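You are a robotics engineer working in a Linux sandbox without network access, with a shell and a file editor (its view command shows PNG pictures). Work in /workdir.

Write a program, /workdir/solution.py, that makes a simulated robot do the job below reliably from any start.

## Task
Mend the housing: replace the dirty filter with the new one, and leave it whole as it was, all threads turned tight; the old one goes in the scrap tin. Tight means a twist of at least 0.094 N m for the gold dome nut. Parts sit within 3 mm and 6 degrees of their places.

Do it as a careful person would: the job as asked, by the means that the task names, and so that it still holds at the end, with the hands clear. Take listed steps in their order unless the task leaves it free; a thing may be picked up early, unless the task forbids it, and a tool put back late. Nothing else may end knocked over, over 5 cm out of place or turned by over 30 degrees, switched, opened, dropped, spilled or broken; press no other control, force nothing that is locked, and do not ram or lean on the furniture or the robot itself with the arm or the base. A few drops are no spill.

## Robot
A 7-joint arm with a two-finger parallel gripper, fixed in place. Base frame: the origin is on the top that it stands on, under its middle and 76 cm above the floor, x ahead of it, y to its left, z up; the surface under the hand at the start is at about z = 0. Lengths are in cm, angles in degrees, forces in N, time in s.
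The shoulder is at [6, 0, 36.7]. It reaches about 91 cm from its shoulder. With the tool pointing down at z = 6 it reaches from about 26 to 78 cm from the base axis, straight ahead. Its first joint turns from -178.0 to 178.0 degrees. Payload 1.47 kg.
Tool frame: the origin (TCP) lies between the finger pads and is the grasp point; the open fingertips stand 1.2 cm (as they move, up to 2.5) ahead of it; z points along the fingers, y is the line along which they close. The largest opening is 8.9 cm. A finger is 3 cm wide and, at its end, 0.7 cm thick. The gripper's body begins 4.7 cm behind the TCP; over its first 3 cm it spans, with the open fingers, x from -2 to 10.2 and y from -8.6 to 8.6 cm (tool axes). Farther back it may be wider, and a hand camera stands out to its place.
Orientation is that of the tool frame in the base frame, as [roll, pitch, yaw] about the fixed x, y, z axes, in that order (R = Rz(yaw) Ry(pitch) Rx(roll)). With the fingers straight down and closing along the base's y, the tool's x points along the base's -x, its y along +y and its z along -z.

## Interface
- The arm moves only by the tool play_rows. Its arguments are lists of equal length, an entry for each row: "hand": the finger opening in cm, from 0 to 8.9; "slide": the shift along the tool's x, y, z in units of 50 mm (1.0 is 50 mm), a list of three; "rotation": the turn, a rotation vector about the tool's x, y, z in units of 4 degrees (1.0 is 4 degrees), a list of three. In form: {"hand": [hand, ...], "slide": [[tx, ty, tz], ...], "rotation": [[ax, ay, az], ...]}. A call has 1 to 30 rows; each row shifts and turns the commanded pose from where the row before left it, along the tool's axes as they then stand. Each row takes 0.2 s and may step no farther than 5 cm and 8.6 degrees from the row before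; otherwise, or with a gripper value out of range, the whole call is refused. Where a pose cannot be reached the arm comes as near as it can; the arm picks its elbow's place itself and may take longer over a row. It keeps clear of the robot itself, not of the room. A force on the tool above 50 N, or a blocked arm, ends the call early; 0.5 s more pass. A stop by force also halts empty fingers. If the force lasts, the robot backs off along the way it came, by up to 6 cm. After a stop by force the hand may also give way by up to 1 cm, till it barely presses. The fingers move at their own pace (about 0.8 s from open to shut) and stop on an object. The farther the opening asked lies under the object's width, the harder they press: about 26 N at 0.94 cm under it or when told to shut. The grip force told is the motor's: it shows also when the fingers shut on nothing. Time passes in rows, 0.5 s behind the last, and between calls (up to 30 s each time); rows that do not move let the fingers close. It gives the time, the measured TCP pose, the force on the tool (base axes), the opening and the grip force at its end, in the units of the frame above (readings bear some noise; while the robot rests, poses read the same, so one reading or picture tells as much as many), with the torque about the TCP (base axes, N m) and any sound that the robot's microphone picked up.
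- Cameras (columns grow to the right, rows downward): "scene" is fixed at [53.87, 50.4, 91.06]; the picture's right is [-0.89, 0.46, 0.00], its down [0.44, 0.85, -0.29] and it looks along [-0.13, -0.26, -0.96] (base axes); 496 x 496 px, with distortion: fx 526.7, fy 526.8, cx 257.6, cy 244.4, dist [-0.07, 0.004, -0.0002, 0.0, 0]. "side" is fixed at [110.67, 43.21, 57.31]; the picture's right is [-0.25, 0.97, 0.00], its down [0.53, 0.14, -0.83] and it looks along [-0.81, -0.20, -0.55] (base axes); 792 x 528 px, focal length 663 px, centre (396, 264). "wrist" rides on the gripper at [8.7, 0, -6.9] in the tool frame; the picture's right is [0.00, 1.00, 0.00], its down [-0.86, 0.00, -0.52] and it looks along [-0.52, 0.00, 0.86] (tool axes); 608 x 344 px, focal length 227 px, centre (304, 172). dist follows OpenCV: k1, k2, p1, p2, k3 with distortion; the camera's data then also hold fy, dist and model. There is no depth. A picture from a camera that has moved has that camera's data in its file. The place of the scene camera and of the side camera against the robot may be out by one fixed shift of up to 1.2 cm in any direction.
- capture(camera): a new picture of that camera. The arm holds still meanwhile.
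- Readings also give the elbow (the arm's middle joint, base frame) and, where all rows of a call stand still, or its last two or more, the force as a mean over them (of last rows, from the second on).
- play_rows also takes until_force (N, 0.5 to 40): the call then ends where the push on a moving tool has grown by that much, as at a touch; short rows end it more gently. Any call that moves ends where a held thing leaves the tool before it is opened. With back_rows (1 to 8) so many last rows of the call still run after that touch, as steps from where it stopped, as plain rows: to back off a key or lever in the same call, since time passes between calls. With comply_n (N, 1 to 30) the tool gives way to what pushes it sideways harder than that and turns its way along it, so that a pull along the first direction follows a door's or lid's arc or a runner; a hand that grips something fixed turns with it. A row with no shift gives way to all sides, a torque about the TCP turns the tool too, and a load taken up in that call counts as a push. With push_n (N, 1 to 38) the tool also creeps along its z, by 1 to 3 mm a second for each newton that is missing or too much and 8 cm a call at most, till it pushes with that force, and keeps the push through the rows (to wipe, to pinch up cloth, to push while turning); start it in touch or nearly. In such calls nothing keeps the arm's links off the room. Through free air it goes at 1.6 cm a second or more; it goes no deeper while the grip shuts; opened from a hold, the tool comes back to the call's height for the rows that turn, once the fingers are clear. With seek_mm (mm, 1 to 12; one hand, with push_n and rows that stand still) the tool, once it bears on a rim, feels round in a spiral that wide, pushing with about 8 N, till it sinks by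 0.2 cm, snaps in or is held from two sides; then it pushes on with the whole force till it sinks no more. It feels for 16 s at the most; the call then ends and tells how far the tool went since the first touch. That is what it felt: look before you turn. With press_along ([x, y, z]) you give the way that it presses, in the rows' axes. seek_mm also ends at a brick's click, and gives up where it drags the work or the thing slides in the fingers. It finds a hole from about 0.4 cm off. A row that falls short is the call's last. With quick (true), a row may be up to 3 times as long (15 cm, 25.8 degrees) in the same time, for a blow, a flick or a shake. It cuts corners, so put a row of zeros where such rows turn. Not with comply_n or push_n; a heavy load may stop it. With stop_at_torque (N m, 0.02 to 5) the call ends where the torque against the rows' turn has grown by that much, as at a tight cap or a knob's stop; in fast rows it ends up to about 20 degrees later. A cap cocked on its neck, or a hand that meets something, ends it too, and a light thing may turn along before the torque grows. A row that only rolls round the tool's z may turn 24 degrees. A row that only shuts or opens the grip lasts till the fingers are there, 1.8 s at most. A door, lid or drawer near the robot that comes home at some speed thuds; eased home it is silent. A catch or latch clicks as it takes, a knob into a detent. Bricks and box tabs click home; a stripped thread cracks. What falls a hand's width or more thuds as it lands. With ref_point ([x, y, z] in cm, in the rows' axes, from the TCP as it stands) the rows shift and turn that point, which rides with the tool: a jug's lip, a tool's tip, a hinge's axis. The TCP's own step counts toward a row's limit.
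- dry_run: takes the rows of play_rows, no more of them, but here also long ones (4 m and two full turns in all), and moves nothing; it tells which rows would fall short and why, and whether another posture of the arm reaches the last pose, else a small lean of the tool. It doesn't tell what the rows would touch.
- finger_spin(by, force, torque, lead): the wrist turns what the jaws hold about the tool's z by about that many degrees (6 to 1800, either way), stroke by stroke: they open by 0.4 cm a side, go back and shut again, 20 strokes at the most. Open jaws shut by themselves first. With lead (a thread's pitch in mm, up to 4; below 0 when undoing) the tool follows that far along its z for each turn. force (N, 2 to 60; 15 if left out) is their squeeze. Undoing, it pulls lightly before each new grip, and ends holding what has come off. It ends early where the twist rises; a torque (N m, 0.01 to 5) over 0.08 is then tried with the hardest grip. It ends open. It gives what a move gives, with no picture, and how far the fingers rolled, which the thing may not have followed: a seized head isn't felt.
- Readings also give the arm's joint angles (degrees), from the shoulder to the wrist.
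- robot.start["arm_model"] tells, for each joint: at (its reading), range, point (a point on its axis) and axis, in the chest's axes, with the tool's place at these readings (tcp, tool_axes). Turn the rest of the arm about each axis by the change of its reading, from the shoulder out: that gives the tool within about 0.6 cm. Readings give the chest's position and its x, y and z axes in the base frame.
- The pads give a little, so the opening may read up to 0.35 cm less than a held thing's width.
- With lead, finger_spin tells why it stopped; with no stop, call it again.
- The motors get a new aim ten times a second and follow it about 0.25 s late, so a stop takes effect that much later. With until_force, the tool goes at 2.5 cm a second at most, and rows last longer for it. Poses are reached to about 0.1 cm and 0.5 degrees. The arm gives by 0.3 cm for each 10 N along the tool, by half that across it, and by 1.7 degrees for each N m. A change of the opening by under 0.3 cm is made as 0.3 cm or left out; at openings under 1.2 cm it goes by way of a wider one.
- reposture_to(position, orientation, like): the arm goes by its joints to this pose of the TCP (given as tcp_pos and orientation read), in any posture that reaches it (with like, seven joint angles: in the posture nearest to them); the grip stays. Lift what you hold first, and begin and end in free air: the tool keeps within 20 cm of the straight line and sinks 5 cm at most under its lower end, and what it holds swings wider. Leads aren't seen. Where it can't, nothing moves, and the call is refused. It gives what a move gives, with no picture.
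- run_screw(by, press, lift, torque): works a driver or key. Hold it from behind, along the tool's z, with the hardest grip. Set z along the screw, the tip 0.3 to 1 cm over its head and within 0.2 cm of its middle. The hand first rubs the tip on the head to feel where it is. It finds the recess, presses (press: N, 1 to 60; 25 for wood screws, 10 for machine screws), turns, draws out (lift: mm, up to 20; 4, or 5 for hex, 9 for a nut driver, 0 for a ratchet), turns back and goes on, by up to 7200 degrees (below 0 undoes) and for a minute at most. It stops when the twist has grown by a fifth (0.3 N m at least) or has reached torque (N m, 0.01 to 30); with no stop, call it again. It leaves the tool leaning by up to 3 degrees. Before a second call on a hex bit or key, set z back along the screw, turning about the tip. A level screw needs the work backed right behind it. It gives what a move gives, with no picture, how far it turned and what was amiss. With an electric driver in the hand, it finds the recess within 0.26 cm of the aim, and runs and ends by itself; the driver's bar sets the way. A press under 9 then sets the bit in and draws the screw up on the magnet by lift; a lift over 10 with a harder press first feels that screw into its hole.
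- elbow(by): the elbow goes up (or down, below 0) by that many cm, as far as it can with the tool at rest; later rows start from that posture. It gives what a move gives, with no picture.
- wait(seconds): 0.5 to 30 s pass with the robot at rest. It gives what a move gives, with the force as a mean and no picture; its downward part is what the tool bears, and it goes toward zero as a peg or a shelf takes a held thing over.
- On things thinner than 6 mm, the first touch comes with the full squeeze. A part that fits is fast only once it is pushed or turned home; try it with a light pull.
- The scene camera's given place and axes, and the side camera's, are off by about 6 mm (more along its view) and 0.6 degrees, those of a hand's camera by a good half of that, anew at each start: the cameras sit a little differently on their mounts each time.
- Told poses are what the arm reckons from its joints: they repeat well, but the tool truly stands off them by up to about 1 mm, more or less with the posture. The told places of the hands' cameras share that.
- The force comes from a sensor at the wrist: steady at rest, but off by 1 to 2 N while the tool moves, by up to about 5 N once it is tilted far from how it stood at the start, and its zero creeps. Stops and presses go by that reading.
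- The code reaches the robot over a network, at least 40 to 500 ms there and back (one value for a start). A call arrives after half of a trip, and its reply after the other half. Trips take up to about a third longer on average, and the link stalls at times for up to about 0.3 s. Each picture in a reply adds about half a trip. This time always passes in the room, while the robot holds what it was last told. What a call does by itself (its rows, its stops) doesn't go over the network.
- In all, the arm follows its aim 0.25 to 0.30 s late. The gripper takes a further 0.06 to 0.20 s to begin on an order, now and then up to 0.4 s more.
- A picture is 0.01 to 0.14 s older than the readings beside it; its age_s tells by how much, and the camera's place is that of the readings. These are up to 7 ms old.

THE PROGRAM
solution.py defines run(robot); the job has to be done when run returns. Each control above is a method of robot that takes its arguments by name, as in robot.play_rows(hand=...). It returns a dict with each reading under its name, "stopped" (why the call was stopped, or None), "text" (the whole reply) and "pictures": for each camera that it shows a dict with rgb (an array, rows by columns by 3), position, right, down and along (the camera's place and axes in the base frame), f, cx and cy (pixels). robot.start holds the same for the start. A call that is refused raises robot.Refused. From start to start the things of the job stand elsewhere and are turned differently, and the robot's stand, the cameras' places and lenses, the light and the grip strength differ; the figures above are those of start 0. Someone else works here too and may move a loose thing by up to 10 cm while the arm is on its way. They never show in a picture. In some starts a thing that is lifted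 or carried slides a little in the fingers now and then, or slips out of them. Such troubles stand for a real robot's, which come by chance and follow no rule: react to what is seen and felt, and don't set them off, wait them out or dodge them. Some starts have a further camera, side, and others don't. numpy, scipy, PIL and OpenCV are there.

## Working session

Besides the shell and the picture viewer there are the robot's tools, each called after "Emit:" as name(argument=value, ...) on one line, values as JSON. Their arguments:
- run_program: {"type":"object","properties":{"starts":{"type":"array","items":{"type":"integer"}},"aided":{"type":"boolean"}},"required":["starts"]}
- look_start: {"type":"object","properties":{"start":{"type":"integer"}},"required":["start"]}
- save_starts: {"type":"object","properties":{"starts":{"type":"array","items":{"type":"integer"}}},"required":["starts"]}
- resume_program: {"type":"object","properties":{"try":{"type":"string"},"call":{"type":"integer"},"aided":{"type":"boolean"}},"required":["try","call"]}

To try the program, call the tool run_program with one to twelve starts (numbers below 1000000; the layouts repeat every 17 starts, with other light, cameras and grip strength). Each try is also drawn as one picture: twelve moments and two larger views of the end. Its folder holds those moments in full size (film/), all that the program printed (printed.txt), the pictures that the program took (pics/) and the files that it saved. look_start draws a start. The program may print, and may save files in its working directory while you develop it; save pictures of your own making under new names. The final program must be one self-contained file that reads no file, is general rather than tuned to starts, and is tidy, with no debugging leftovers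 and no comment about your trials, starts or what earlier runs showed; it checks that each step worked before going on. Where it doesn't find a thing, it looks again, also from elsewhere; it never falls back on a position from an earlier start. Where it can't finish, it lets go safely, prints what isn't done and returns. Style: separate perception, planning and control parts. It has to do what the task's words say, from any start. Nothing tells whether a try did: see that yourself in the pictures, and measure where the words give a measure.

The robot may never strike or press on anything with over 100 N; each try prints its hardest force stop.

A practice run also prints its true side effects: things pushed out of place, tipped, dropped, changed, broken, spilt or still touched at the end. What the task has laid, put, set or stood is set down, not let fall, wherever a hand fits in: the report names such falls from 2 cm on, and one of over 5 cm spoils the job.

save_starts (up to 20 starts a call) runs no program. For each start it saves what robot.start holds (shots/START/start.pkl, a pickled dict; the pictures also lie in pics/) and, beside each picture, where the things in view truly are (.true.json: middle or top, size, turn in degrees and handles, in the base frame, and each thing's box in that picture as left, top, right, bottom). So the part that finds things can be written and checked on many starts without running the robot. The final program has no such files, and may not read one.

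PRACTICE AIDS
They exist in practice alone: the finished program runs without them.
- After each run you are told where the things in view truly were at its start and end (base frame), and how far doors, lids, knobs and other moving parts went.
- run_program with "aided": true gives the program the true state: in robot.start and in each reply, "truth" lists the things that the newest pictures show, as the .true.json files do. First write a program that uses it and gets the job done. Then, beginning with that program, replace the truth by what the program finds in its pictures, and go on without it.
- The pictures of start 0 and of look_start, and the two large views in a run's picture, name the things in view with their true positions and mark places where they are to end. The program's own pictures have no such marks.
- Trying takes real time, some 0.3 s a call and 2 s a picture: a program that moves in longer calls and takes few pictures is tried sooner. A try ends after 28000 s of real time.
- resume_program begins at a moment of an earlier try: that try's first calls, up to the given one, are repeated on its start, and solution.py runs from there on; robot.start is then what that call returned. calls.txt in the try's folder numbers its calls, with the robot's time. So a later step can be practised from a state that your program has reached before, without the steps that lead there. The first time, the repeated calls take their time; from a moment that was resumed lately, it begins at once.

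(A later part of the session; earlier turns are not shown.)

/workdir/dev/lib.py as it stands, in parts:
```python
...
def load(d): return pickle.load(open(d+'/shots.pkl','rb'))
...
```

```bash
cd /workdir && cat dev/wrap.py dev/lg.sh dev/lib.py dev/e22.py dev/sheet.py; ls runs | tail -30
```

```text
# ---- development logger ----
import pickle as _pk, inspect as _in, traceback as _tb
_LOG = open('log.txt', 'w'); _SH = []
def _say(*a): print(*a, file=_LOG, flush=True)
def _who(): return '>'.join(f.function for f in _in.stack(0)[2:9][::-1] if f.function not in ('<lambda>', 'run', '_run0', 'play', '<module>', 'g','call','_run_code','_run_module_as_main'))[-44:]
class _R:
    def __init__(s, r): s.r = r; s.start = r.start; s.Refused = r.Refused; s.n = 0; s.last = r.start
    def __getattr__(s, k):
        def call(**kw):
            rep = getattr(s.r, k)(**kw); s.n += 1
            if k == 'capture':
                rep['tcp'] = s.last; rep['tag'] = _who(); rep['mount'] = _JOB[0].eyes.mount.copy(); _SH.append(rep)
                _say(s.n, 'PIC', len(_SH) - 1, _who(), ' ; '.join(f"{t['name'].split()[-1] if 'filter' not in t['name'][-6:] else t['name'][:3]} {t['centre']} y{t['yaw']:.0f} t{t['tilt']}" for t in rep.get('truth') or [] if any(n in t['name'] for n in ('nut', 'cap', 'new', 'dirty', 'side cover'))))
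            else:
                s.last = rep
                ex = ' | '.join(l for l in rep['text'].split('\n') if l.split(':')[0] not in ('t','tcp_pos','orientation','wrist_force','ft_torque','width','grasp_force','joint angles','elbow','chest position','chest axes','mean force') and 'joints allow' not in l)
                _say(s.n, k[:4], _who(), rep['t'], rep['tcp_pos'], rep['orientation'], 'F', rep['wrist_force'], 'T', rep['ft_torque'][2], 'w', rep['width'], 'J', [round(j) for j in rep['joint angles']], ex[:200])
            return rep
        return call
_JOB = []
_init0 = Job.__init__
def _init(s, r): _init0(s, r); _JOB.append(s)
Job.__init__ = _init
_fit0 = fit_part
def fit_part(shape, views, guess, *a, **k):
    r = _fit0(shape, views, guess, *a, **k); _say('   fit', shape.name, len(views), round(r[0], 2), r[1].p.round(2), 'y', round(r[1].yaw, 1), 't', round(r[1].tilt, 1), 'from', guess.p.round(2)); return r
_tc0 = track_cover
def track_cover(*a, **k):
    r = _tc0(*a, **k); _say('   cover', r and (r.p.round(2), round(r.yaw, 2))); return r
_run0 = run
def run(robot):
    try: _run0(_R(robot))
    except Exception: print(_tb.format_exc())
    _pk.dump(_SH, open('shots.pkl', 'wb')); j = _JOB[0]; _say('mount', j.eyes.mount.round(3))
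# usage: lg.sh run 'sed range' [width]
sed -n "$2" /workdir/runs/$1/log.txt | awk '{ if ($2!="PIC" && $1+0>0) $3=substr($3,length($3)-30); print }' | sed -E 's/\[-?1(79|80)\.[0-9], -?0\.[0-9], /[/; s/the commanded pose.*//; s/ \; cover.*//' | cut -c1-${3:-170}
import glob,pickle
for _f in sorted(glob.glob('/workdir/src/*.py')): exec(compile(open(_f).read(),_f,'exec'))
def load(d): return pickle.load(open(d+'/shots.pkl','rb'))
def tru(s,n): return [t for t in s['truth'] if n in t['name']]
def draw(view,shape,pose,w=None,size=300,txt=''):
    P,_,o=visible_edges(shape,pose,view); uv=view.project(pose(P)); c=(uv.max(0)+uv.min(0))/2; w=w or (uv.max(0)-uv.min(0)).max()*0.7
    z=size/(2*w); M=np.array([[z,0,size/2-z*c[0]],[0,z,size/2-z*c[1]]])
    im=cv2.warpAffine(view.rgb[:,:,::-1],M,(size,size),flags=cv2.INTER_CUBIC)
    for (u,v),k in zip(uv@M[:,:2].T+M[:,2],o): cv2.circle(im,(int(round(u)),int(round(v))),1,(0,255,0) if k else (0,0,255),-1)
    cv2.putText(im,txt,(3,14),0,0.45,(255,0,255),1); return im
def sheet(ims,cols,fn='/workdir/v/a.png'):
    ims=list(ims)
    while len(ims)%cols: ims.append(np.zeros_like(ims[0]))
    cv2.imwrite(fn,np.vstack([np.hstack(ims[i:i+cols]) for i in range(0,len(ims),cols)]))

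def run(robot):
    job=Job(robot); arm,eyes,place=job.arm,job.eyes,job.place
    f=open('log.txt','w')
    def say(*a): print(*a,file=f,flush=True)
    eyes.survey()
    def yaw(x):
        s=robot.capture(camera='wrist'); n=[t for t in s['truth'] if 'nut' in t['name']]; c=[t for t in s['truth'] if 'cap' in t['name']]
        t=min(n,key=lambda t:abs(t['centre'][0]-x)); return int(wrap(t['yaw']-(c[0]['yaw'] if c else 180)))
    def go(nut):
        arm.set_fingers(NUT.opening); arm.travel(eyes.station(nut.seat.p[0],0,CLEAR_Z,0,0)); eyes.update_cover()
        arm.travel(Pose(at_height(place.seat(nut).p,arm.aim.p[2]),hand_axes(place.cover.yaw+30)))
        job.reach_round(Pose(place.seat(nut).p+NUT.hang*UP,hand_axes(place.cover.yaw+30)),NUT)
        idle=arm.twist(6); arm.grip(NUT); say('idle',round(idle,3),'w',arm.width,'g',arm.reading['grasp_force']); return idle
    def step(a,idle,x,n=4):
        arm.roll(a); t0=arm.reading['ft_torque'][2]-idle; tw=arm.twist(n)-idle
        say(f'{a:+} h{arm.heading-30-place.cover.yaw:.0f} nut{yaw(x)} {t0:.2f} {tw:.3f} w{arm.width}')
    nut=job.nuts[1]; x=place.seat(nut).p[0]; idle=go(nut)
    for i in range(9): step(3,idle,x,2)
    step(-9,idle,x,2)
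    for i in range(24):
        step(-2.5,idle,x)
        if arm.width>1.39: break
    say('pump')
    for i in range(5):
        for k in range(3):
            arm.roll(8); w=arm.width; arm.roll(-8)
        say(f'nut{yaw(x)}',w,arm.reading['ft_torque'][2],round(arm.twist(3)-idle,3),arm.width)
    arm.set_fingers(NUT.opening); say('open',yaw(x)); arm.rise(place.level(CLEAR_Z))
    nut=job.nuts[0]; x=place.seat(nut).p[0]; idle=go(nut)
    arm.roll(60,step=8); say('undone',yaw(x))
    r=robot.finger_spin(by=120,force=40,torque=0.15,lead=1.25); arm.reading=r; arm.aim=arm.tool
    say(r['text'].split('\n')[-3:],r['orientation']); y=yaw(x); say('spin',y)
    arm.load=None; arm.set_fingers(NUT.opening); arm.move(Pose(place.seat(nut).p+NUT.hang*UP,hand_axes(place.cover.yaw+30+y))); arm.grip(NUT); say('regrip',yaw(x),arm.width)
    for i in range(6):
        for k in range(4): arm.roll(-24,step=12,stop_at_torque=0.05)
        say(f'burst h{arm.heading-30-place.cover.yaw:.0f} nut{yaw(x)}',arm.width)
        if arm.width>1.39: break
    arm.set_fingers(NUT.opening); say('open',yaw(x)); arm.rise(place.level(CLEAR_Z))
import pickle,cv2,numpy as np,sys
d=sys.argv[1]; idx=[int(i) for i in sys.argv[2].split(',')]; cols=int(sys.argv[3]); box=[int(i) for i in sys.argv[4].split(',')] if len(sys.argv)>4 else [0,0,608,344]; z=float(sys.argv[5]) if len(sys.argv)>5 else 1
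S=pickle.load(open(d+'/shots.pkl','rb'))
ims=[]
for i in idx:
    im=S[i]['pictures']['wrist']['rgb'][box[1]:box[3],box[0]:box[2],::-1]
    im=cv2.resize(im,None,fx=z,fy=z,interpolation=cv2.INTER_CUBIC).copy(); cv2.putText(im,f"{i} {S[i].get('tag','')}",(3,15),0,0.5,(0,255,0),1); ims.append(im)
while len(ims)%cols: ims.append(np.zeros_like(ims[0]))
cv2.imwrite('v/a.png',np.vstack([np.hstack(ims[i:i+cols]) for i in range(0,len(ims),cols)]))
016_start55
017_start101
017_start102
017_start103
017_start104
018_start101
018_start102
018_start103
018_start104
019_start102
020_start101
021_start103
021_start104
022_start104
023_start101
023_start102
023_start105
023_start106
023_start107
023_start108
023_start109
023_start110
023_start111
023_start112
023_start113
023_start114
024_start101
024_start105
024_start111
024_start112
```

```bash
cd /workdir && grep -n "line_up\|start_thread" runs/023_start106/log.txt | cut -c1-60 | head -40; cat runs/023_start106/printed.txt
```

```text
292:248 play fit>transfer>insert>line_up>carry>follow 465.9 
293:249 PIC 19 it>transfer>insert>line_up>update_cover>look 
319:267 play line_up>carry>rise>move_z>move>follow 499.1 [30
320:268 play fit>transfer>insert>line_up>carry>follow 504.0 
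321:269 PIC 22 it>transfer>insert>line_up>update_cover>look 
347:288 play line_up>carry>rise>move_z>move>follow 537.9 [43
348:289 play r>screw_on>start_thread>line_up>carry>follow 54
349:290 PIC 25 ew_on>start_thread>line_up>update_cover>look 
352:291 play _on>start_thread>set_down>settle>move>follow 54
353:292 play _on>start_thread>set_down>move_z>move>follow 54
354:293 play fasten>transfer>screw_on>start_thread>roll 552.
359:298 play line_up>carry>rise>move_z>move>follow 558.8 [44
360:299 play r>screw_on>start_thread>line_up>carry>follow 56
361:300 play r>screw_on>start_thread>line_up>carry>follow 56
362:301 PIC 26 ew_on>start_thread>line_up>update_cover>look 
389:321 play line_up>carry>rise>move_z>move>follow 604.9 [45
390:322 play r>screw_on>start_thread>line_up>carry>follow 60
391:323 PIC 29 ew_on>start_thread>line_up>update_cover>look 
394:324 play _on>start_thread>set_down>settle>move>follow 61
395:325 play _on>start_thread>set_down>move_z>move>follow 61
396:326 play fasten>transfer>screw_on>start_thread>roll 619.
504:430 play line_up>carry>rise>move_z>move>follow 820.5 [39
505:431 play r>screw_on>start_thread>line_up>carry>follow 82
506:432 play r>screw_on>start_thread>line_up>carry>follow 83
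507:433 PIC 32 ew_on>start_thread>line_up>update_cover>look 
510:434 play _on>start_thread>set_down>settle>move>follow 83
511:435 play screw_on>start_thread>set_down>settle>follow 83
512:436 play _on>start_thread>set_down>move_z>move>follow 83
513:437 play fasten>transfer>screw_on>start_thread>roll 843.
Beginning again, as the nut has shifted in the fingers.
The nut is tightened with 0.125 N m.
The nut is tightened with 0.145 N m.
Done: the new filter is in, the nuts are tight and the dirty filter is in the tin.
```

```bash
cd /workdir && sh dev/lg.sh 023_start106 '503,580p' 200
```

```text
429 play ransfer>take>move_z>move>follow 818.9 [39.7, 27.67, 4.67] [63.3] F [0.1, 0.3, -0.3] T 0.0 w 1.33 J [57, 30, -14, 133, 24, 19, -42]
430 play p>carry>rise>move_z>move>follow 820.5 [39.72, 27.69, 4.89] [63.3] F [0.0, 0.8, -0.2] T 0.0 w 1.33 J [57, 30, -15, 134, 23, 19, -41]
431 play art_thread>line_up>carry>follow 827.4 [32.02, 14.86, 6.94] [85.3] F [0.3, 0.5, -0.2] T -0.01 w 1.33 J [46, 11, -12, 162, 18, 8, -69]
432 play art_thread>line_up>carry>follow 830.3 [37.24, 18.1, 11.65] [92.8] F [0.1, 0.4, 0.2] T 0.01 w 1.33 J [49, 7, -18, 151, 6, 22, -68]
433 PIC 32 ew_on>start_thread>line_up>update_cover>look new [40.9, 18.5, 5.0] y-124 t0 ; cap [40.9, 18.5, 6.6] y-178 t0 ; nut [44.6, 18.6, 8.2] y35 t0 ; nut [37.3, 18.2, 9.7] y2 t0
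   cover (array([40.8 , 18.39,  2.7 ]), 2.47)
   fit nut 1 0.38 [37.22 18.26  9.73] y 92.8 t 0.4 from [37.23 18.17  9.73]
434 play ead>set_down>settle>move>follow 834.7 [37.44, 18.04, 11.62] [150.7] F [0.0, 0.4, -0.4] T 0.01 w 1.33 J [40, 7, -10, 151, 3, 23, -123]
435 play t_thread>set_down>settle>follow 836.2 [37.33, 18.14, 11.69] [150.7] F [0.0, 0.7, -0.1] T 0.0 w 1.33 J [41, 7, -10, 151, 3, 23, -123]
436 play ead>set_down>move_z>move>follow 838.1 [37.36, 18.21, 10.85] [150.7] F [-0.2, 0.8, 0.5] T 0.0 w 1.33 J [45, 9, -14, 151, 6, 21, -125] stopped in row 5: the force on the tool changed by as much
437 play sfer>screw_on>start_thread>roll 843.0 [37.26, 18.11, 10.78] [-89.1] F [-1.9, 1.7, -2.3] T 0.02 w 1.27 J [77, 12, -43, 150, 24, 23, 102]
438 play ld_by_thread>move_z>move>follow 844.0 [37.31, 18.06, 10.91] [-89.1] F [-0.2, 0.5, -5.8] T 0.0 w 1.27 J [77, 12, -44, 150, 23, 23, 102]
439 play ld_by_thread>move_z>move>follow 845.1 [37.29, 18.09, 10.81] [-89.0] F [-1.3, 0.8, -4.7] T 0.02 w 1.27 J [77, 12, -43, 150, 23, 23, 102]
440 play screw_on>swing_back>set_fingers 847.6 [37.28, 18.08, 10.8] [-89.1] F [0.3, 0.3, 0.0] T 0.01 w 2.83 J [77, 12, -43, 150, 23, 23, 102]
441 play ansfer>screw_on>swing_back>roll 850.7 [37.38, 18.13, 10.94] [151.0] F [0.4, 0.6, 0.0] T 0.01 w 2.83 J [38, 8, -8, 151, 3, 21, -123]
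442 play screw_on>swing_back>move>follow 851.7 [37.19, 18.14, 10.67] [150.9] F [0.4, 0.3, 0.1] T 0.01 w 2.83 J [38, 9, -8, 151, 3, 20, -123]
443 wait fasten>transfer>screw_on>twist 853.0 [37.19, 18.14, 10.68] [150.9] F [0.3, 0.3, -0.1] T 0.01 w 2.83 J [38, 9, -8, 151, 3, 20, -123]
444 wait fasten>transfer>screw_on>twist 854.4 [37.19, 18.14, 10.68] [150.9] F [0.3, 0.3, 0.2] T 0.01 w 2.83 J [38, 9, -8, 151, 3, 20, -123]
445 wait fasten>transfer>screw_on>twist 855.7 [37.19, 18.14, 10.68] [150.9] F [0.2, 0.1, 0.1] T 0.01 w 2.83 J [38, 9, -8, 151, 3, 20, -123]
446 wait fasten>transfer>screw_on>twist 857.0 [37.19, 18.14, 10.68] [150.9] F [0.3, 0.2, 0.2] T 0.01 w 2.83 J [38, 9, -8, 151, 3, 20, -123]
447 play _on>grip_flats>grip>set_fingers 858.9 [37.14, 18.03, 10.64] [150.7] F [-1.5, -3.9, 2.3] T -0.01 w 1.33 J [38, 9, -8, 151, 4, 20, -123]
448 play transfer>screw_on>run_down>roll 864.5 [37.1, 18.16, 10.54] [-89.3] F [-2.2, 1.1, 0.3] T 0.03 w 1.27 J [78, 13, -44, 151, 25, 22, 101]
449 play screw_on>swing_back>set_fingers 866.0 [37.2, 18.16, 10.66] [-89.3] F [0.3, 0.8, 0.4] T 0.0 w 2.83 J [79, 13, -44, 150, 24, 22, 102]
450 play ansfer>screw_on>swing_back>roll 869.0 [37.25, 18.22, 10.61] [151.1] F [0.1, 0.0, 0.2] T 0.01 w 2.83 J [36, 9, -6, 151, 2, 20, -123]
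451 play screw_on>swing_back>move>follow 870.0 [37.29, 18.22, 10.51] [151.0] F [0.3, 0.6, -0.1] T 0.01 w 2.83 J [36, 9, -6, 151, 3, 20, -123]
452 play _on>grip_flats>grip>set_fingers 871.7 [37.28, 18.22, 10.49] [151.0] F [0.2, 0.9, 0.2] T -0.01 w 1.27 J [36, 9, -6, 151, 3, 20, -123]
453 play transfer>screw_on>run_down>roll 878.7 [37.11, 18.19, 10.38] [-81.5] F [-1.5, 0.4, 0.3] T -0.01 w 1.27 J [79, 14, -44, 150, 27, 22, 92] stopped in row 20: the torque grew by the amount asked; 
454 play >screw_on>run_down>tighten>roll 879.8 [37.12, 18.19, 10.38] [-85.5] F [0.0, 0.3, 0.2] T 0.01 w 1.27 J [79, 14, -45, 150, 27, 22, 96]
455 wait screw_on>run_down>tighten>twist 881.1 [37.12, 18.19, 10.38] [-85.5] F [0.4, 0.5, 0.0] T 0.0 w 1.27 J [79, 14, -45, 150, 27, 22, 96]
456 wait screw_on>run_down>tighten>twist 882.4 [37.12, 18.19, 10.38] [-85.5] F [0.7, 0.7, -0.1] T 0.0 w 1.27 J [79, 14, -45, 150, 27, 22, 96]
457 wait screw_on>run_down>tighten>twist 883.8 [37.12, 18.19, 10.38] [-85.5] F [0.6, 0.7, 0.4] T 0.0 w 1.27 J [79, 14, -45, 150, 27, 22, 96]
458 play >screw_on>run_down>tighten>roll 884.8 [37.13, 18.19, 10.38] [-89.5] F [0.2, 0.7, 0.3] T 0.02 w 1.27 J [80, 14, -45, 150, 28, 22, 99]
459 wait screw_on>run_down>tighten>twist 886.1 [37.13, 18.19, 10.38] [-89.5] F [0.3, 0.8, -0.1] T 0.0 w 1.27 J [80, 14, -45, 150, 28, 22, 99]
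460 wait screw_on>run_down>tighten>twist 887.5 [37.13, 18.19, 10.38] [-89.5] F [0.2, 0.9, 0.1] T 0.0 w 1.27 J [80, 14, -45, 150, 28, 22, 99]
461 wait screw_on>run_down>tighten>twist 888.8 [37.13, 18.19, 10.38] [-89.5] F [0.2, 0.8, 0.0] T 0.0 w 1.27 J [80, 14, -45, 150, 28, 22, 99]
462 play >screw_on>run_down>tighten>roll 889.8 [37.14, 18.19, 10.38] [-93.4] F [0.4, 0.9, -0.1] T 0.02 w 1.27 J [81, 14, -46, 150, 28, 22, 103]
463 wait screw_on>run_down>tighten>twist 891.1 [37.14, 18.19, 10.38] [-93.4] F [0.8, 0.7, 0.1] T 0.01 w 1.27 J [81, 14, -46, 150, 28, 22, 103]
464 wait screw_on>run_down>tighten>twist 892.5 [37.14, 18.19, 10.38] [-93.4] F [0.7, 1.0, 0.1] T 0.01 w 1.27 J [81, 14, -46, 150, 28, 22, 103]
465 wait screw_on>run_down>tighten>twist 893.9 [37.14, 18.19, 10.38] [-93.4] F [0.6, 0.8, 0.2] T 0.01 w 1.27 J [81, 14, -46, 150, 28, 22, 103]
466 play >screw_on>run_down>tighten>roll 894.9 [37.15, 18.19, 10.38] [-97.7] F [0.5, 0.5, 0.2] T 0.01 w 1.27 J [82, 14, -46, 150, 29, 23, 106]
467 wait screw_on>run_down>tighten>twist 896.3 [37.15, 18.19, 10.38] [-97.6] F [0.6, 0.5, 0.1] T 0.0 w 1.27 J [82, 14, -46, 150, 29, 23, 106]
468 wait screw_on>run_down>tighten>twist 897.6 [37.15, 18.19, 10.38] [-97.6] F [0.6, 0.4, 0.3] T 0.0 w 1.27 J [82, 14, -46, 150, 29, 23, 106]
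469 wait screw_on>run_down>tighten>twist 898.9 [37.15, 18.19, 10.38] [-97.6] F [0.6, 0.5, 0.3] T 0.0 w 1.27 J [82, 14, -46, 150, 29, 23, 106]
470 play >screw_on>run_down>tighten>roll 900.0 [37.16, 18.19, 10.37] [-101.6] F [0.4, 0.5, 0.0] T 0.01 w 1.27 J [82, 15, -47, 150, 30, 23, 110]
471 wait screw_on>run_down>tighten>twist 901.3 [37.16, 18.19, 10.37] [-101.6] F [0.4, 0.7, 0.3] T 0.0 w 1.27 J [82, 14, -47, 150, 30, 23, 110]
472 wait screw_on>run_down>tighten>twist 902.6 [37.16, 18.19, 10.37] [-101.6] F [0.4, 0.4, 0.0] T 0.0 w 1.27 J [82, 14, -47, 150, 30, 23, 110]
473 wait screw_on>run_down>tighten>twist 903.9 [37.16, 18.19, 10.37] [-101.6] F [0.5, 0.4, 0.1] T 0.0 w 1.27 J [82, 14, -47, 150, 30, 23, 110]
474 play >screw_on>run_down>tighten>roll 905.0 [37.19, 18.16, 10.37] [-105.3] F [3.1, 0.4, 0.0] T 0.01 w 1.27 J [83, 15, -48, 150, 30, 23, 113]
475 wait screw_on>run_down>tighten>twist 906.3 [37.18, 18.17, 10.37] [-105.3] F [3.2, 0.5, 0.0] T 0.02 w 1.27 J [83, 15, -48, 150, 30, 22, 113]
476 wait screw_on>run_down>tighten>twist 907.6 [37.18, 18.17, 10.37] [-105.3] F [3.4, 0.3, -0.2] T 0.02 w 1.27 J [83, 15, -48, 150, 30, 22, 113]
477 wait screw_on>run_down>tighten>twist 908.9 [37.18, 18.17, 10.37] [-105.3] F [3.0, 0.5, -0.1] T 0.02 w 1.27 J [83, 15, -48, 150, 30, 22, 113]
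478 play screw_on>swing_back>set_fingers 910.4 [37.09, 18.2, 10.38] [-105.3] F [0.4, 0.7, 0.2] T 0.01 w 2.83 J [83, 15, -48, 150, 30, 23, 113]
479 play ansfer>screw_on>swing_back>roll 913.3 [37.1, 18.19, 10.36] [134.8] F [0.3, 0.8, -0.1] T -0.01 w 2.83 J [40, 9, -9, 151, 5, 20, -108]
480 play screw_on>swing_back>move>follow 914.3 [37.14, 18.18, 10.18] [134.4] F [-0.1, 0.4, 0.2] T 0.01 w 2.83 J [40, 10, -9, 151, 5, 20, -108]
481 play _on>grip_flats>grip>set_fingers 916.0 [37.06, 18.12, 10.15] [134.4] F [-2.2, -1.6, 0.6] T -0.01 w 1.27 J [40, 10, -9, 151, 5, 20, -108]
482 play transfer>screw_on>run_down>roll 924.2 [36.98, 18.25, 10.07] [-105.6] F [-3.1, 1.3, 0.0] T -0.01 w 1.27 J [83, 16, -47, 150, 31, 23, 113]
483 play screw_on>swing_back>set_fingers 926.0 [36.98, 18.25, 10.07] [-105.8] F [0.2, 0.1, 0.5] T 0.01 w 2.81 J [83, 16, -47, 150, 31, 23, 113]
484 play ansfer>screw_on>swing_back>roll 928.9 [37.18, 18.18, 10.2] [134.8] F [0.7, 0.0, 0.2] T 0.0 w 2.81 J [37, 10, -6, 151, 4, 20, -108]
485 play screw_on>swing_back>move>follow 930.0 [37.16, 18.19, 10.06] [134.5] F [0.4, 0.4, 0.2] T 0.01 w 2.81 J [37, 10, -6, 151, 4, 19, -108]
486 play _on>grip_flats>grip>set_fingers 931.6 [37.18, 18.2, 10.06] [134.5] F [0.4, 0.4, 0.3] T -0.01 w 1.27 J [37, 10, -6, 151, 4, 19, -108]
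487 play transfer>screw_on>run_down>roll 939.3 [37.17, 18.14, 9.95] [-105.4] F [1.6, 0.5, 0.1] T 0.0 w 1.27 J [81, 15, -45, 150, 31, 22, 112]
488 play screw_on>swing_back>set_fingers 941.0 [37.12, 18.18, 10.09] [-105.5] F [0.1, 0.6, -0.1] T 0.0 w 2.81 J [81, 15, -46, 150, 31, 22, 113]
489 play ansfer>screw_on>swing_back>roll 943.9 [37.13, 18.2, 10.09] [134.8] F [0.1, 0.3, 0.0] T -0.01 w 2.81 J [38, 10, -7, 151, 4, 20, -108]
490 play screw_on>swing_back>move>follow 944.9 [37.12, 18.17, 10.07] [134.5] F [0.0, 0.3, -0.1] T 0.0 w 2.81 J [38, 10, -7, 151, 4, 20, -108]
491 wait fasten>transfer>screw_on>twist 946.2 [37.13, 18.17, 10.07] [134.5] F [0.2, 0.2, 0.1] T 0.0 w 2.81 J [38, 10, -7, 151, 4, 20, -108]
492 wait fasten>transfer>screw_on>twist 947.5 [37.12, 18.17, 10.07] [134.5] F [0.2, 0.5, 0.0] T 0.0 w 2.81 J [38, 10, -7, 151, 4, 20, -108]
493 wait fasten>transfer>screw_on>twist 948.9 [37.13, 18.17, 10.07] [134.5] F [0.1, 0.3, 0.1] T 0.0 w 2.81 J [38, 10, -7, 151, 4, 20, -108]
494 wait fasten>transfer>screw_on>twist 950.2 [37.13, 18.17, 10.07] [134.5] F [0.1, 0.2, 0.0] T 0.0 w 2.81 J [38, 10, -7, 151, 4, 20, -108]
495 play _on>grip_flats>grip>set_fingers 951.8 [37.0, 18.09, 10.05] [134.5] F [-2.6, -1.8, 1.0] T 0.01 w 1.27 J [38, 10, -7, 151, 5, 20, -108]
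496 play transfer>screw_on>run_down>roll 957.1 [37.01, 18.2, 9.98] [-68.4] F [-0.8, 2.0, -0.3] T -0.02 w 1.27 J [74, 13, -39, 151, 26, 21, 80] stopped in row 18: the torque grew by the amount asked; 
497 play >screw_on>run_down>tighten>roll 958.2 [37.0, 18.19, 9.98] [-72.5] F [-0.1, 3.7, -0.2] T 0.03 w 1.27 J [75, 14, -40, 151, 26, 21, 83]
498 wait screw_on>run_down>tighten>twist 959.5 [37.0, 18.18, 9.98] [-72.6] F [-1.0, 3.4, -0.1] T 0.0 w 1.33 J [75, 14, -40, 151, 26, 21, 83]
499 wait screw_on>run_down>tighten>twist 960.9 [37.0, 18.18, 9.98] [-72.6] F [-0.6, 3.2, 0.1] T 0.0 w 1.33 J [74, 14, -40, 151, 26, 21, 83]
500 wait screw_on>run_down>tighten>twist 962.1 [37.0, 18.18, 9.98] [-72.5] F [-0.4, 3.4, 0.0] T 0.0 w 1.33 J [74, 14, -40, 151, 26, 21, 83]
501 play >screw_on>run_down>tighten>roll 963.2 [36.98, 18.17, 9.97] [-76.5] F [-1.0, 2.1, 0.6] T 0.02 w 1.33 J [75, 14, -40, 151, 27, 21, 87]
502 wait screw_on>run_down>tighten>twist 964.5 [36.98, 18.17, 9.97] [-76.5] F [-0.8, 1.2, 0.5] T 0.0 w 1.33 J [75, 14, -40, 151, 27, 21, 87]
503 wait screw_on>run_down>tighten>twist 965.8 [36.98, 18.17, 9.97] [-76.5] F [-0.6, 0.9, 0.6] T 0.01 w 1.33 J [75, 14, -40, 151, 27, 21, 87]
504 wait screw_on>run_down>tighten>twist 967.1 [36.98, 18.17, 9.97] [-76.5] F [-0.5, 1.0, 0.3] T 0.01 w 1.33 J [75, 14, -40, 151, 27, 21, 87]
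```

```bash
cd /workdir && sed -n '580,1120p' runs/023_start106/log.txt | grep -v "^[0-9]* wait" | grep -v "tighten>roll" > /tmp/x.txt; awk '{ if ($2!="PIC" && $1+0>0) $3=substr($3,length($3)-20); print }' /tmp/x.txt | sed -E 's/\[-?1(79|80)\.[0-9], -?0\.[0-9], /[/; s/J \[[^]]*\]//' | cut -c1-150 | head -90
```

```text
521 play crew_on>run_down>roll 988.5 [36.93, 18.15, 9.98] [-98.3] F [-0.7, 0.4, -0.3] T -0.01 w 1.33  stopped in row 2: the torque grew by the amount 
546 play wing_back>set_fingers 1020.5 [36.88, 18.19, 9.94] [-122.3] F [0.1, 0.3, 0.0] T 0.0 w 2.83 
547 play ew_on>swing_back>roll 1023.5 [36.95, 18.18, 9.98] [117.8] F [-0.1, 0.1, -0.1] T -0.01 w 2.83 
548 play wing_back>move>follow 1024.6 [36.93, 18.18, 9.97] [117.6] F [-0.1, 0.3, 0.2] T -0.01 w 2.83 
549 play lats>grip>set_fingers 1026.2 [37.0, 18.22, 10.0] [117.6] F [2.5, 1.3, 0.2] T 0.0 w 1.27 
550 play crew_on>run_down>roll 1029.5 [36.81, 18.28, 10.0] [16.0] F [-0.6, 0.8, 1.4] T -0.03 w 1.27  stopped in row 10: the torque grew by the amount 
575 play crew_on>run_down>roll 1061.2 [36.8, 18.37, 9.97] [-26.9] F [-0.4, 1.0, -0.3] T -0.01 w 1.27  stopped in row 4: the torque grew by the amount 
600 play crew_on>run_down>roll 1092.5 [36.84, 18.43, 9.97] [-52.3] F [0.0, 1.4, 0.7] T -0.03 w 1.27  stopped in row 1: the torque grew by the amount a
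625 play wing_back>set_fingers 1124.2 [36.84, 18.45, 9.94] [-76.1] F [0.0, 0.6, 0.0] T -0.01 w 2.83 
626 play ew_on>swing_back>roll 1127.2 [36.81, 18.43, 9.95] [164.2] F [0.0, 0.4, -0.7] T -0.01 w 2.83 
627 play wing_back>move>follow 1128.2 [36.82, 18.42, 9.96] [163.9] F [0.1, 0.5, -0.6] T 0.0 w 2.83 
628 play lats>grip>set_fingers 1129.9 [36.81, 18.39, 9.96] [163.8] F [-0.2, -1.2, 0.3] T -0.01 w 1.27 
629 play crew_on>run_down>roll 1131.1 [36.81, 18.39, 9.96] [161.4] F [-0.1, 0.0, -0.1] T -0.01 w 1.27  stopped in row 2: the torque grew by the amount
654 play crew_on>run_down>roll 1162.5 [36.83, 18.45, 9.96] [136.0] F [-0.1, 1.5, 0.0] T -0.03 w 1.27  stopped in row 2: the torque grew by the amount 
679 play crew_on>run_down>roll 1193.9 [36.92, 18.51, 9.96] [105.2] F [0.3, 1.5, -0.2] T -0.03 w 1.27  stopped in row 3: the torque grew by the amount 
704 play crew_on>run_down>roll 1225.4 [36.99, 18.51, 9.94] [67.1] F [1.3, 0.0, -0.5] T 0.0 w 1.27  stopped in row 3: the torque grew by the amount ask
729 play crew_on>run_down>roll 1256.7 [37.04, 18.47, 9.94] [40.5] F [0.1, 0.4, -0.1] T 0.0 w 1.27  stopped in row 2: the torque grew by the amount ask
754 play crew_on>run_down>roll 1288.0 [37.06, 18.41, 9.93] [14.5] F [0.3, 0.2, -0.4] T 0.0 w 1.27  stopped in row 2: the torque grew by the amount ask
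779 play crew_on>run_down>roll 1319.4 [37.04, 18.34, 9.96] [-11.4] F [0.3, 0.2, -0.4] T 0.01 w 1.27  stopped in row 2: the torque grew by the amount a
804 play crew_on>run_down>roll 1350.7 [37.01, 18.31, 9.95] [-39.1] F [-0.8, -0.2, 0.7] T -0.01 w 1.27  stopped in row 2: the torque grew by the amount
829 play crew_on>run_down>roll 1381.9 [36.96, 18.3, 9.94] [-64.7] F [-0.1, 0.1, -0.4] T -0.04 w 1.27  stopped in row 2: the torque grew by the amount 
854 play wing_back>set_fingers 1413.7 [36.91, 18.28, 9.9] [-88.8] F [-0.2, 0.2, -0.4] T -0.02 w 2.83 
855 play ew_on>swing_back>roll 1416.6 [36.92, 18.28, 9.9] [151.8] F [-0.4, 0.1, -0.3] T -0.01 w 2.83 
856 play wing_back>move>follow 1417.7 [36.91, 18.29, 9.91] [151.6] F [-0.3, 0.1, -0.5] T 0.0 w 2.83 
857 play lats>grip>set_fingers 1419.4 [36.94, 18.32, 9.94] [151.6] F [0.5, 1.7, 0.1] T -0.01 w 1.27 
858 play crew_on>run_down>roll 1420.8 [36.94, 18.31, 9.93] [135.1] F [-0.1, 0.0, 0.1] T 0.0 w 1.27  stopped in row 3: the torque grew by the amount as
883 play crew_on>run_down>roll 1453.2 [36.89, 18.34, 9.93] [70.3] F [-0.6, -0.6, 0.5] T -0.04 w 1.27  stopped in row 5: the torque grew by the amount 
908 play crew_on>run_down>roll 1484.5 [36.87, 18.35, 9.93] [44.2] F [0.0, 0.8, -0.5] T -0.03 w 1.27  stopped in row 2: the torque grew by the amount a
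933 play crew_on>run_down>roll 1515.9 [36.87, 18.34, 9.93] [18.9] F [-0.4, 0.6, -0.5] T 0.0 w 1.27  stopped in row 2: the torque grew by the amount as
958 play crew_on>run_down>roll 1547.1 [36.86, 18.36, 9.93] [-6.1] F [-0.1, 0.0, -0.5] T 0.02 w 1.27  stopped in row 2: the torque grew by the amount a
983 play crew_on>run_down>roll 1578.5 [36.84, 18.4, 9.94] [-32.8] F [-0.3, -0.1, 0.2] T -0.01 w 1.27  stopped in row 2: the torque grew by the amount 
1008 play crew_on>run_down>roll 1609.9 [36.86, 18.43, 9.94] [-58.5] F [0.0, 0.2, -0.1] T -0.03 w 1.27  stopped in row 2: the torque grew by the amount
1033 play crew_on>run_down>roll 1641.2 [36.89, 18.43, 9.93] [-84.7] F [0.3, 0.7, 0.0] T -0.03 w 1.27  stopped in row 1: the torque grew by the amount 
```

```bash
cd /workdir && sh dev/lg.sh 023_start106 '1115,1200p' 170 | sed -E 's/J \[[^]]*\]//' | grep -v " wait " | head -60; python3 - <<'E'
import pickle
S=pickle.load(open('/workdir/runs/023_start106/shots.pkl','rb'))
print(len(S))
E
grep -n "stopped in row.*torque" runs/023_start106/log.txt | head -2 | cut -c1-500
```

```text
1042 play >screw_on>run_down>tighten>roll 1652.3 [36.93, 18.43, 9.91] [-96.6] F [0.1, 0.6, -0.5] T 0.07 w 1.33 
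1046 play >screw_on>run_down>tighten>roll 1657.3 [36.93, 18.43, 9.92] [-100.2] F [0.6, 0.8, -0.4] T 0.1 w 1.33 
1050 play >screw_on>run_down>tighten>roll 1662.3 [36.94, 18.43, 9.91] [-104.1] F [0.2, 0.0, -0.2] T 0.11 w 1.33 
1054 play >screw_on>run_down>tighten>roll 1667.3 [36.94, 18.43, 9.91] [-108.3] F [0.4, 0.2, -0.4] T 0.13 w 1.33 
1058 play >screw_on>run_down>tighten>roll 1672.4 [36.94, 18.42, 9.91] [-112.2] F [0.8, -0.3, -0.4] T 0.15 w 1.33 
1062 play >screw_on>run_down>tighten>roll 1677.4 [36.94, 18.42, 9.91] [-116.3] F [1.0, -0.3, -0.8] T 0.2 w 1.33 
1066 play >screw_on>run_down>tighten>roll 1682.5 [36.95, 18.42, 9.92] [-120.3] F [0.5, 0.0, -0.5] T 0.2 w 1.33 
1070 play >screw_on>run_down>tighten>roll 1687.5 [36.96, 18.44, 9.92] [-124.0] F [0.5, 0.4, -0.2] T 0.23 w 1.33 
1074 play >screw_on>run_down>tighten>roll 1692.6 [36.96, 18.44, 9.92] [-126.0] F [0.6, 0.1, -0.3] T 0.2 w 1.33 
1078 play >screw_on>run_down>tighten>roll 1697.7 [36.96, 18.43, 9.92] [-128.3] F [0.8, -0.2, -0.7] T 0.22 w 1.33 
1082 play >screw_on>run_down>tighten>roll 1702.8 [36.97, 18.44, 9.92] [-132.1] F [2.3, 0.3, -0.5] T 0.25 w 1.35 
1086 play >screw_on>run_down>tighten>roll 1707.8 [36.97, 18.44, 9.92] [-134.1] F [1.1, 0.6, -0.2] T 0.27 w 1.35 
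1090 play >screw_on>run_down>tighten>roll 1712.8 [36.97, 18.45, 9.92] [-135.9] F [2.9, -0.3, -0.5] T 0.25 w 1.35 
1094 play n>transfer>screw_on>set_fingers 1718.5 [36.9, 18.43, 9.94] [-136.9] F [0.0, 0.6, -0.6] T 0.0 w 2.81 
1095 play crew_on>rise>move_z>move>follow 1719.7 [36.9, 18.46, 13.49] [-136.7] F [0.2, 0.5, -0.1] T 0.0 w 2.81 
1096 play >travel>rise>move_z>move>follow 1721.6 [36.67, 18.47, 25.51] [-136.8] F [0.4, 0.9, -0.7] T -0.01 w 2.81 
1097 play >check_bench>travel>move>follow 1728.5 [39.21, 20.53, 25.56] [85.0] F [-0.1, 0.7, -0.5] T 0.0 w 2.81 
1098 play >check_bench>travel>move>follow 1729.5 [39.22, 20.62, 25.52] [92.4] F [-0.3, 0.1, -0.7] T -0.02 w 2.81 
1099 repo inspect>check_bench>square_up 1731.9 [39.74, 20.39, 25.69] [92.3] F [0.2, 0.6, -0.4] T 0.0 w 2.81 
1100 PIC 33 inspect>check_bench>look new [40.5, 18.4, 5.0] y-124 t0 ; cap [40.6, 18.4, 6.6] y-177 t0 ; nut [44.2, 18.5, 8.2] y36 t0 ; nut [37.0, 18.3, 8.2] y19 t0 ; dir [
   cover (array([40.48, 18.38,  2.7 ]), 2.14)
   fit dirty filter 1 0.74 [63.78 24.18  3.58] y 0.8 t 0.0 from [63.79 24.13  3.58]
1101 play pect>look_at>travel>move>follow 1733.8 [40.48, 17.25, 25.7] [92.3] F [-0.1, 0.6, -0.4] T 0.0 w 2.81 
1102 play pect>look_at>travel>move>follow 1735.2 [40.47, 17.33, 17.73] [92.4] F [-0.1, -0.1, -0.1] T 0.0 w 2.81 
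1103 PIC 34 inspect>look_at>look new [40.5, 18.4, 5.0] y-124 t0 ; cap [40.6, 18.4, 6.6] y-177 t0 ; nut [44.2, 18.5, 8.2] y36 t0 ; nut [37.0, 18.3, 8.2] y19 t0 ; dir [64.0
   fit nut 1 0.64 [36.84 18.27  8.18] y -12.9 t 0.0 from [36.88 18.25  8.18]
   fit nut 1 0.68 [44.05 18.5   8.18] y 4.2 t 0.0 from [44.07 18.52  8.18]
mount [-0.043 -0.186  0.063  0.005  0.001 -0.005]
35
444:374 play fasten>transfer>screw_on>run_down>roll 741.9 [44.47, 18.67, 10.08] [179.6, 0.1, -91.0] F [-3.3, -0.4, 0.5] T -0.03 w 1.33 J [40, 19, -13, 137, 11, 25, 109] stopped in row 20: the torque grew by the amount asked; the commanded pose is now the measured one
529:453 play fasten>transfer>screw_on>run_down>roll 878.7 [37.11, 18.19, 10.38] [179.6, 0.3, -81.5] F [-1.5, 0.4, 0.3] T -0.01 w 1.27 J [79, 14, -44, 150, 27, 22, 92] stopped in row 20: the torque grew by the amount asked; the commanded pose is now the measured one
```

```bash
cd /workdir && for s in 101 102 105 106 107 108 109 110 112 113; do echo $s $(grep -c "run_down>roll" runs/023_start$s/log.txt) $(grep -c "the torque grew" runs/023_start$s/log.txt) $(tail -n 3 runs/023_start$s/log.txt | head -1 | cut -c1-10); done; grep -h "run_down>roll" runs/023_start110/log.txt | sed -E 's/J \[[^]]*\]//' | cut -c1-200
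```

```text
101 18 3 612 play b
102 19 4 fit nut
105 18 2 fit nut
106 34 24 fit nut
107 17 2 fit nut
108 18 2 fit nut
109 19 5 fit nut
110 17 2 fit nut
112 18 2 fit nut
113 18 2 fit nut
298 play fasten>transfer>screw_on>run_down>roll 544.7 [44.52, 18.74, 10.54] [179.8, -0.1, -94.4] F [-2.3, 1.7, 0.0] T 0.02 w 1.32  
303 play fasten>transfer>screw_on>run_down>roll 556.8 [44.53, 18.67, 10.32] [-180.0, 0.0, -94.0] F [0.5, -0.3, 0.2] T 0.02 w 1.27  
308 play fasten>transfer>screw_on>run_down>roll 569.3 [44.54, 18.67, 10.18] [180.0, 0.0, -94.0] F [1.3, 0.1, 0.3] T -0.01 w 1.27  
313 play fasten>transfer>screw_on>run_down>roll 584.2 [44.51, 18.67, 10.02] [-179.9, -0.1, -94.0] F [1.4, 0.5, 0.0] T -0.01 w 1.27  
322 play fasten>transfer>screw_on>run_down>roll 603.3 [44.5, 18.66, 10.04] [179.9, -0.1, -94.1] F [1.2, 0.7, 0.1] T -0.01 w 1.32  
327 play fasten>transfer>screw_on>run_down>roll 618.0 [44.53, 18.67, 10.08] [179.9, -0.2, -93.8] F [0.8, 0.3, 0.0] T -0.01 w 1.27  
332 play fasten>transfer>screw_on>run_down>roll 633.4 [44.51, 18.7, 10.05] [-180.0, -0.1, -94.0] F [0.8, 0.4, -0.1] T 0.01 w 1.32  
337 play fasten>transfer>screw_on>run_down>roll 646.7 [44.51, 18.68, 10.1] [180.0, -0.2, -92.9] F [0.1, 0.3, -0.2] T 0.03 w 1.32  stopped in row 20: the torque grew by the amount asked; the commanded 
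399 play fasten>transfer>screw_on>run_down>roll 749.6 [37.27, 18.48, 10.6] [-179.9, -0.1, -89.4] F [1.7, -0.2, -1.1] T 0.01 w 1.27  
404 play fasten>transfer>screw_on>run_down>roll 763.6 [37.25, 18.48, 10.42] [180.0, 0.1, -89.3] F [1.8, 0.1, -0.9] T 0.0 w 1.27  
409 play fasten>transfer>screw_on>run_down>roll 778.2 [37.24, 18.5, 10.18] [179.8, -0.2, -89.2] F [0.6, -0.1, 0.0] T -0.01 w 1.27  
414 play fasten>transfer>screw_on>run_down>roll 791.8 [37.25, 18.44, 10.09] [-180.0, -0.1, -89.2] F [1.5, -0.1, -0.6] T 0.01 w 1.27  
423 play fasten>transfer>screw_on>run_down>roll 811.2 [37.23, 18.49, 10.05] [179.8, -0.2, -89.3] F [-1.8, 0.6, 0.0] T 0.02 w 1.27  
428 play fasten>transfer>screw_on>run_down>roll 824.1 [37.26, 18.48, 10.09] [179.9, 0.1, -89.3] F [-1.8, -0.9, 0.2] T -0.02 w 1.27  
433 play fasten>transfer>screw_on>run_down>roll 839.0 [37.23, 18.49, 10.11] [-180.0, -0.1, -89.3] F [1.1, -0.2, -0.5] T 0.0 w 1.27  
438 play fasten>transfer>screw_on>run_down>roll 854.2 [37.25, 18.44, 10.12] [-180.0, 0.0, -89.5] F [1.7, 0.1, -0.3] T 0.01 w 1.32  
447 play fasten>transfer>screw_on>run_down>roll 869.5 [37.23, 18.44, 10.14] [-179.8, 0.3, 90.4] F [-0.8, -0.3, -0.1] T 0.03 w 1.27  stopped in row 7: the torque grew by the amount asked; the commanded
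```

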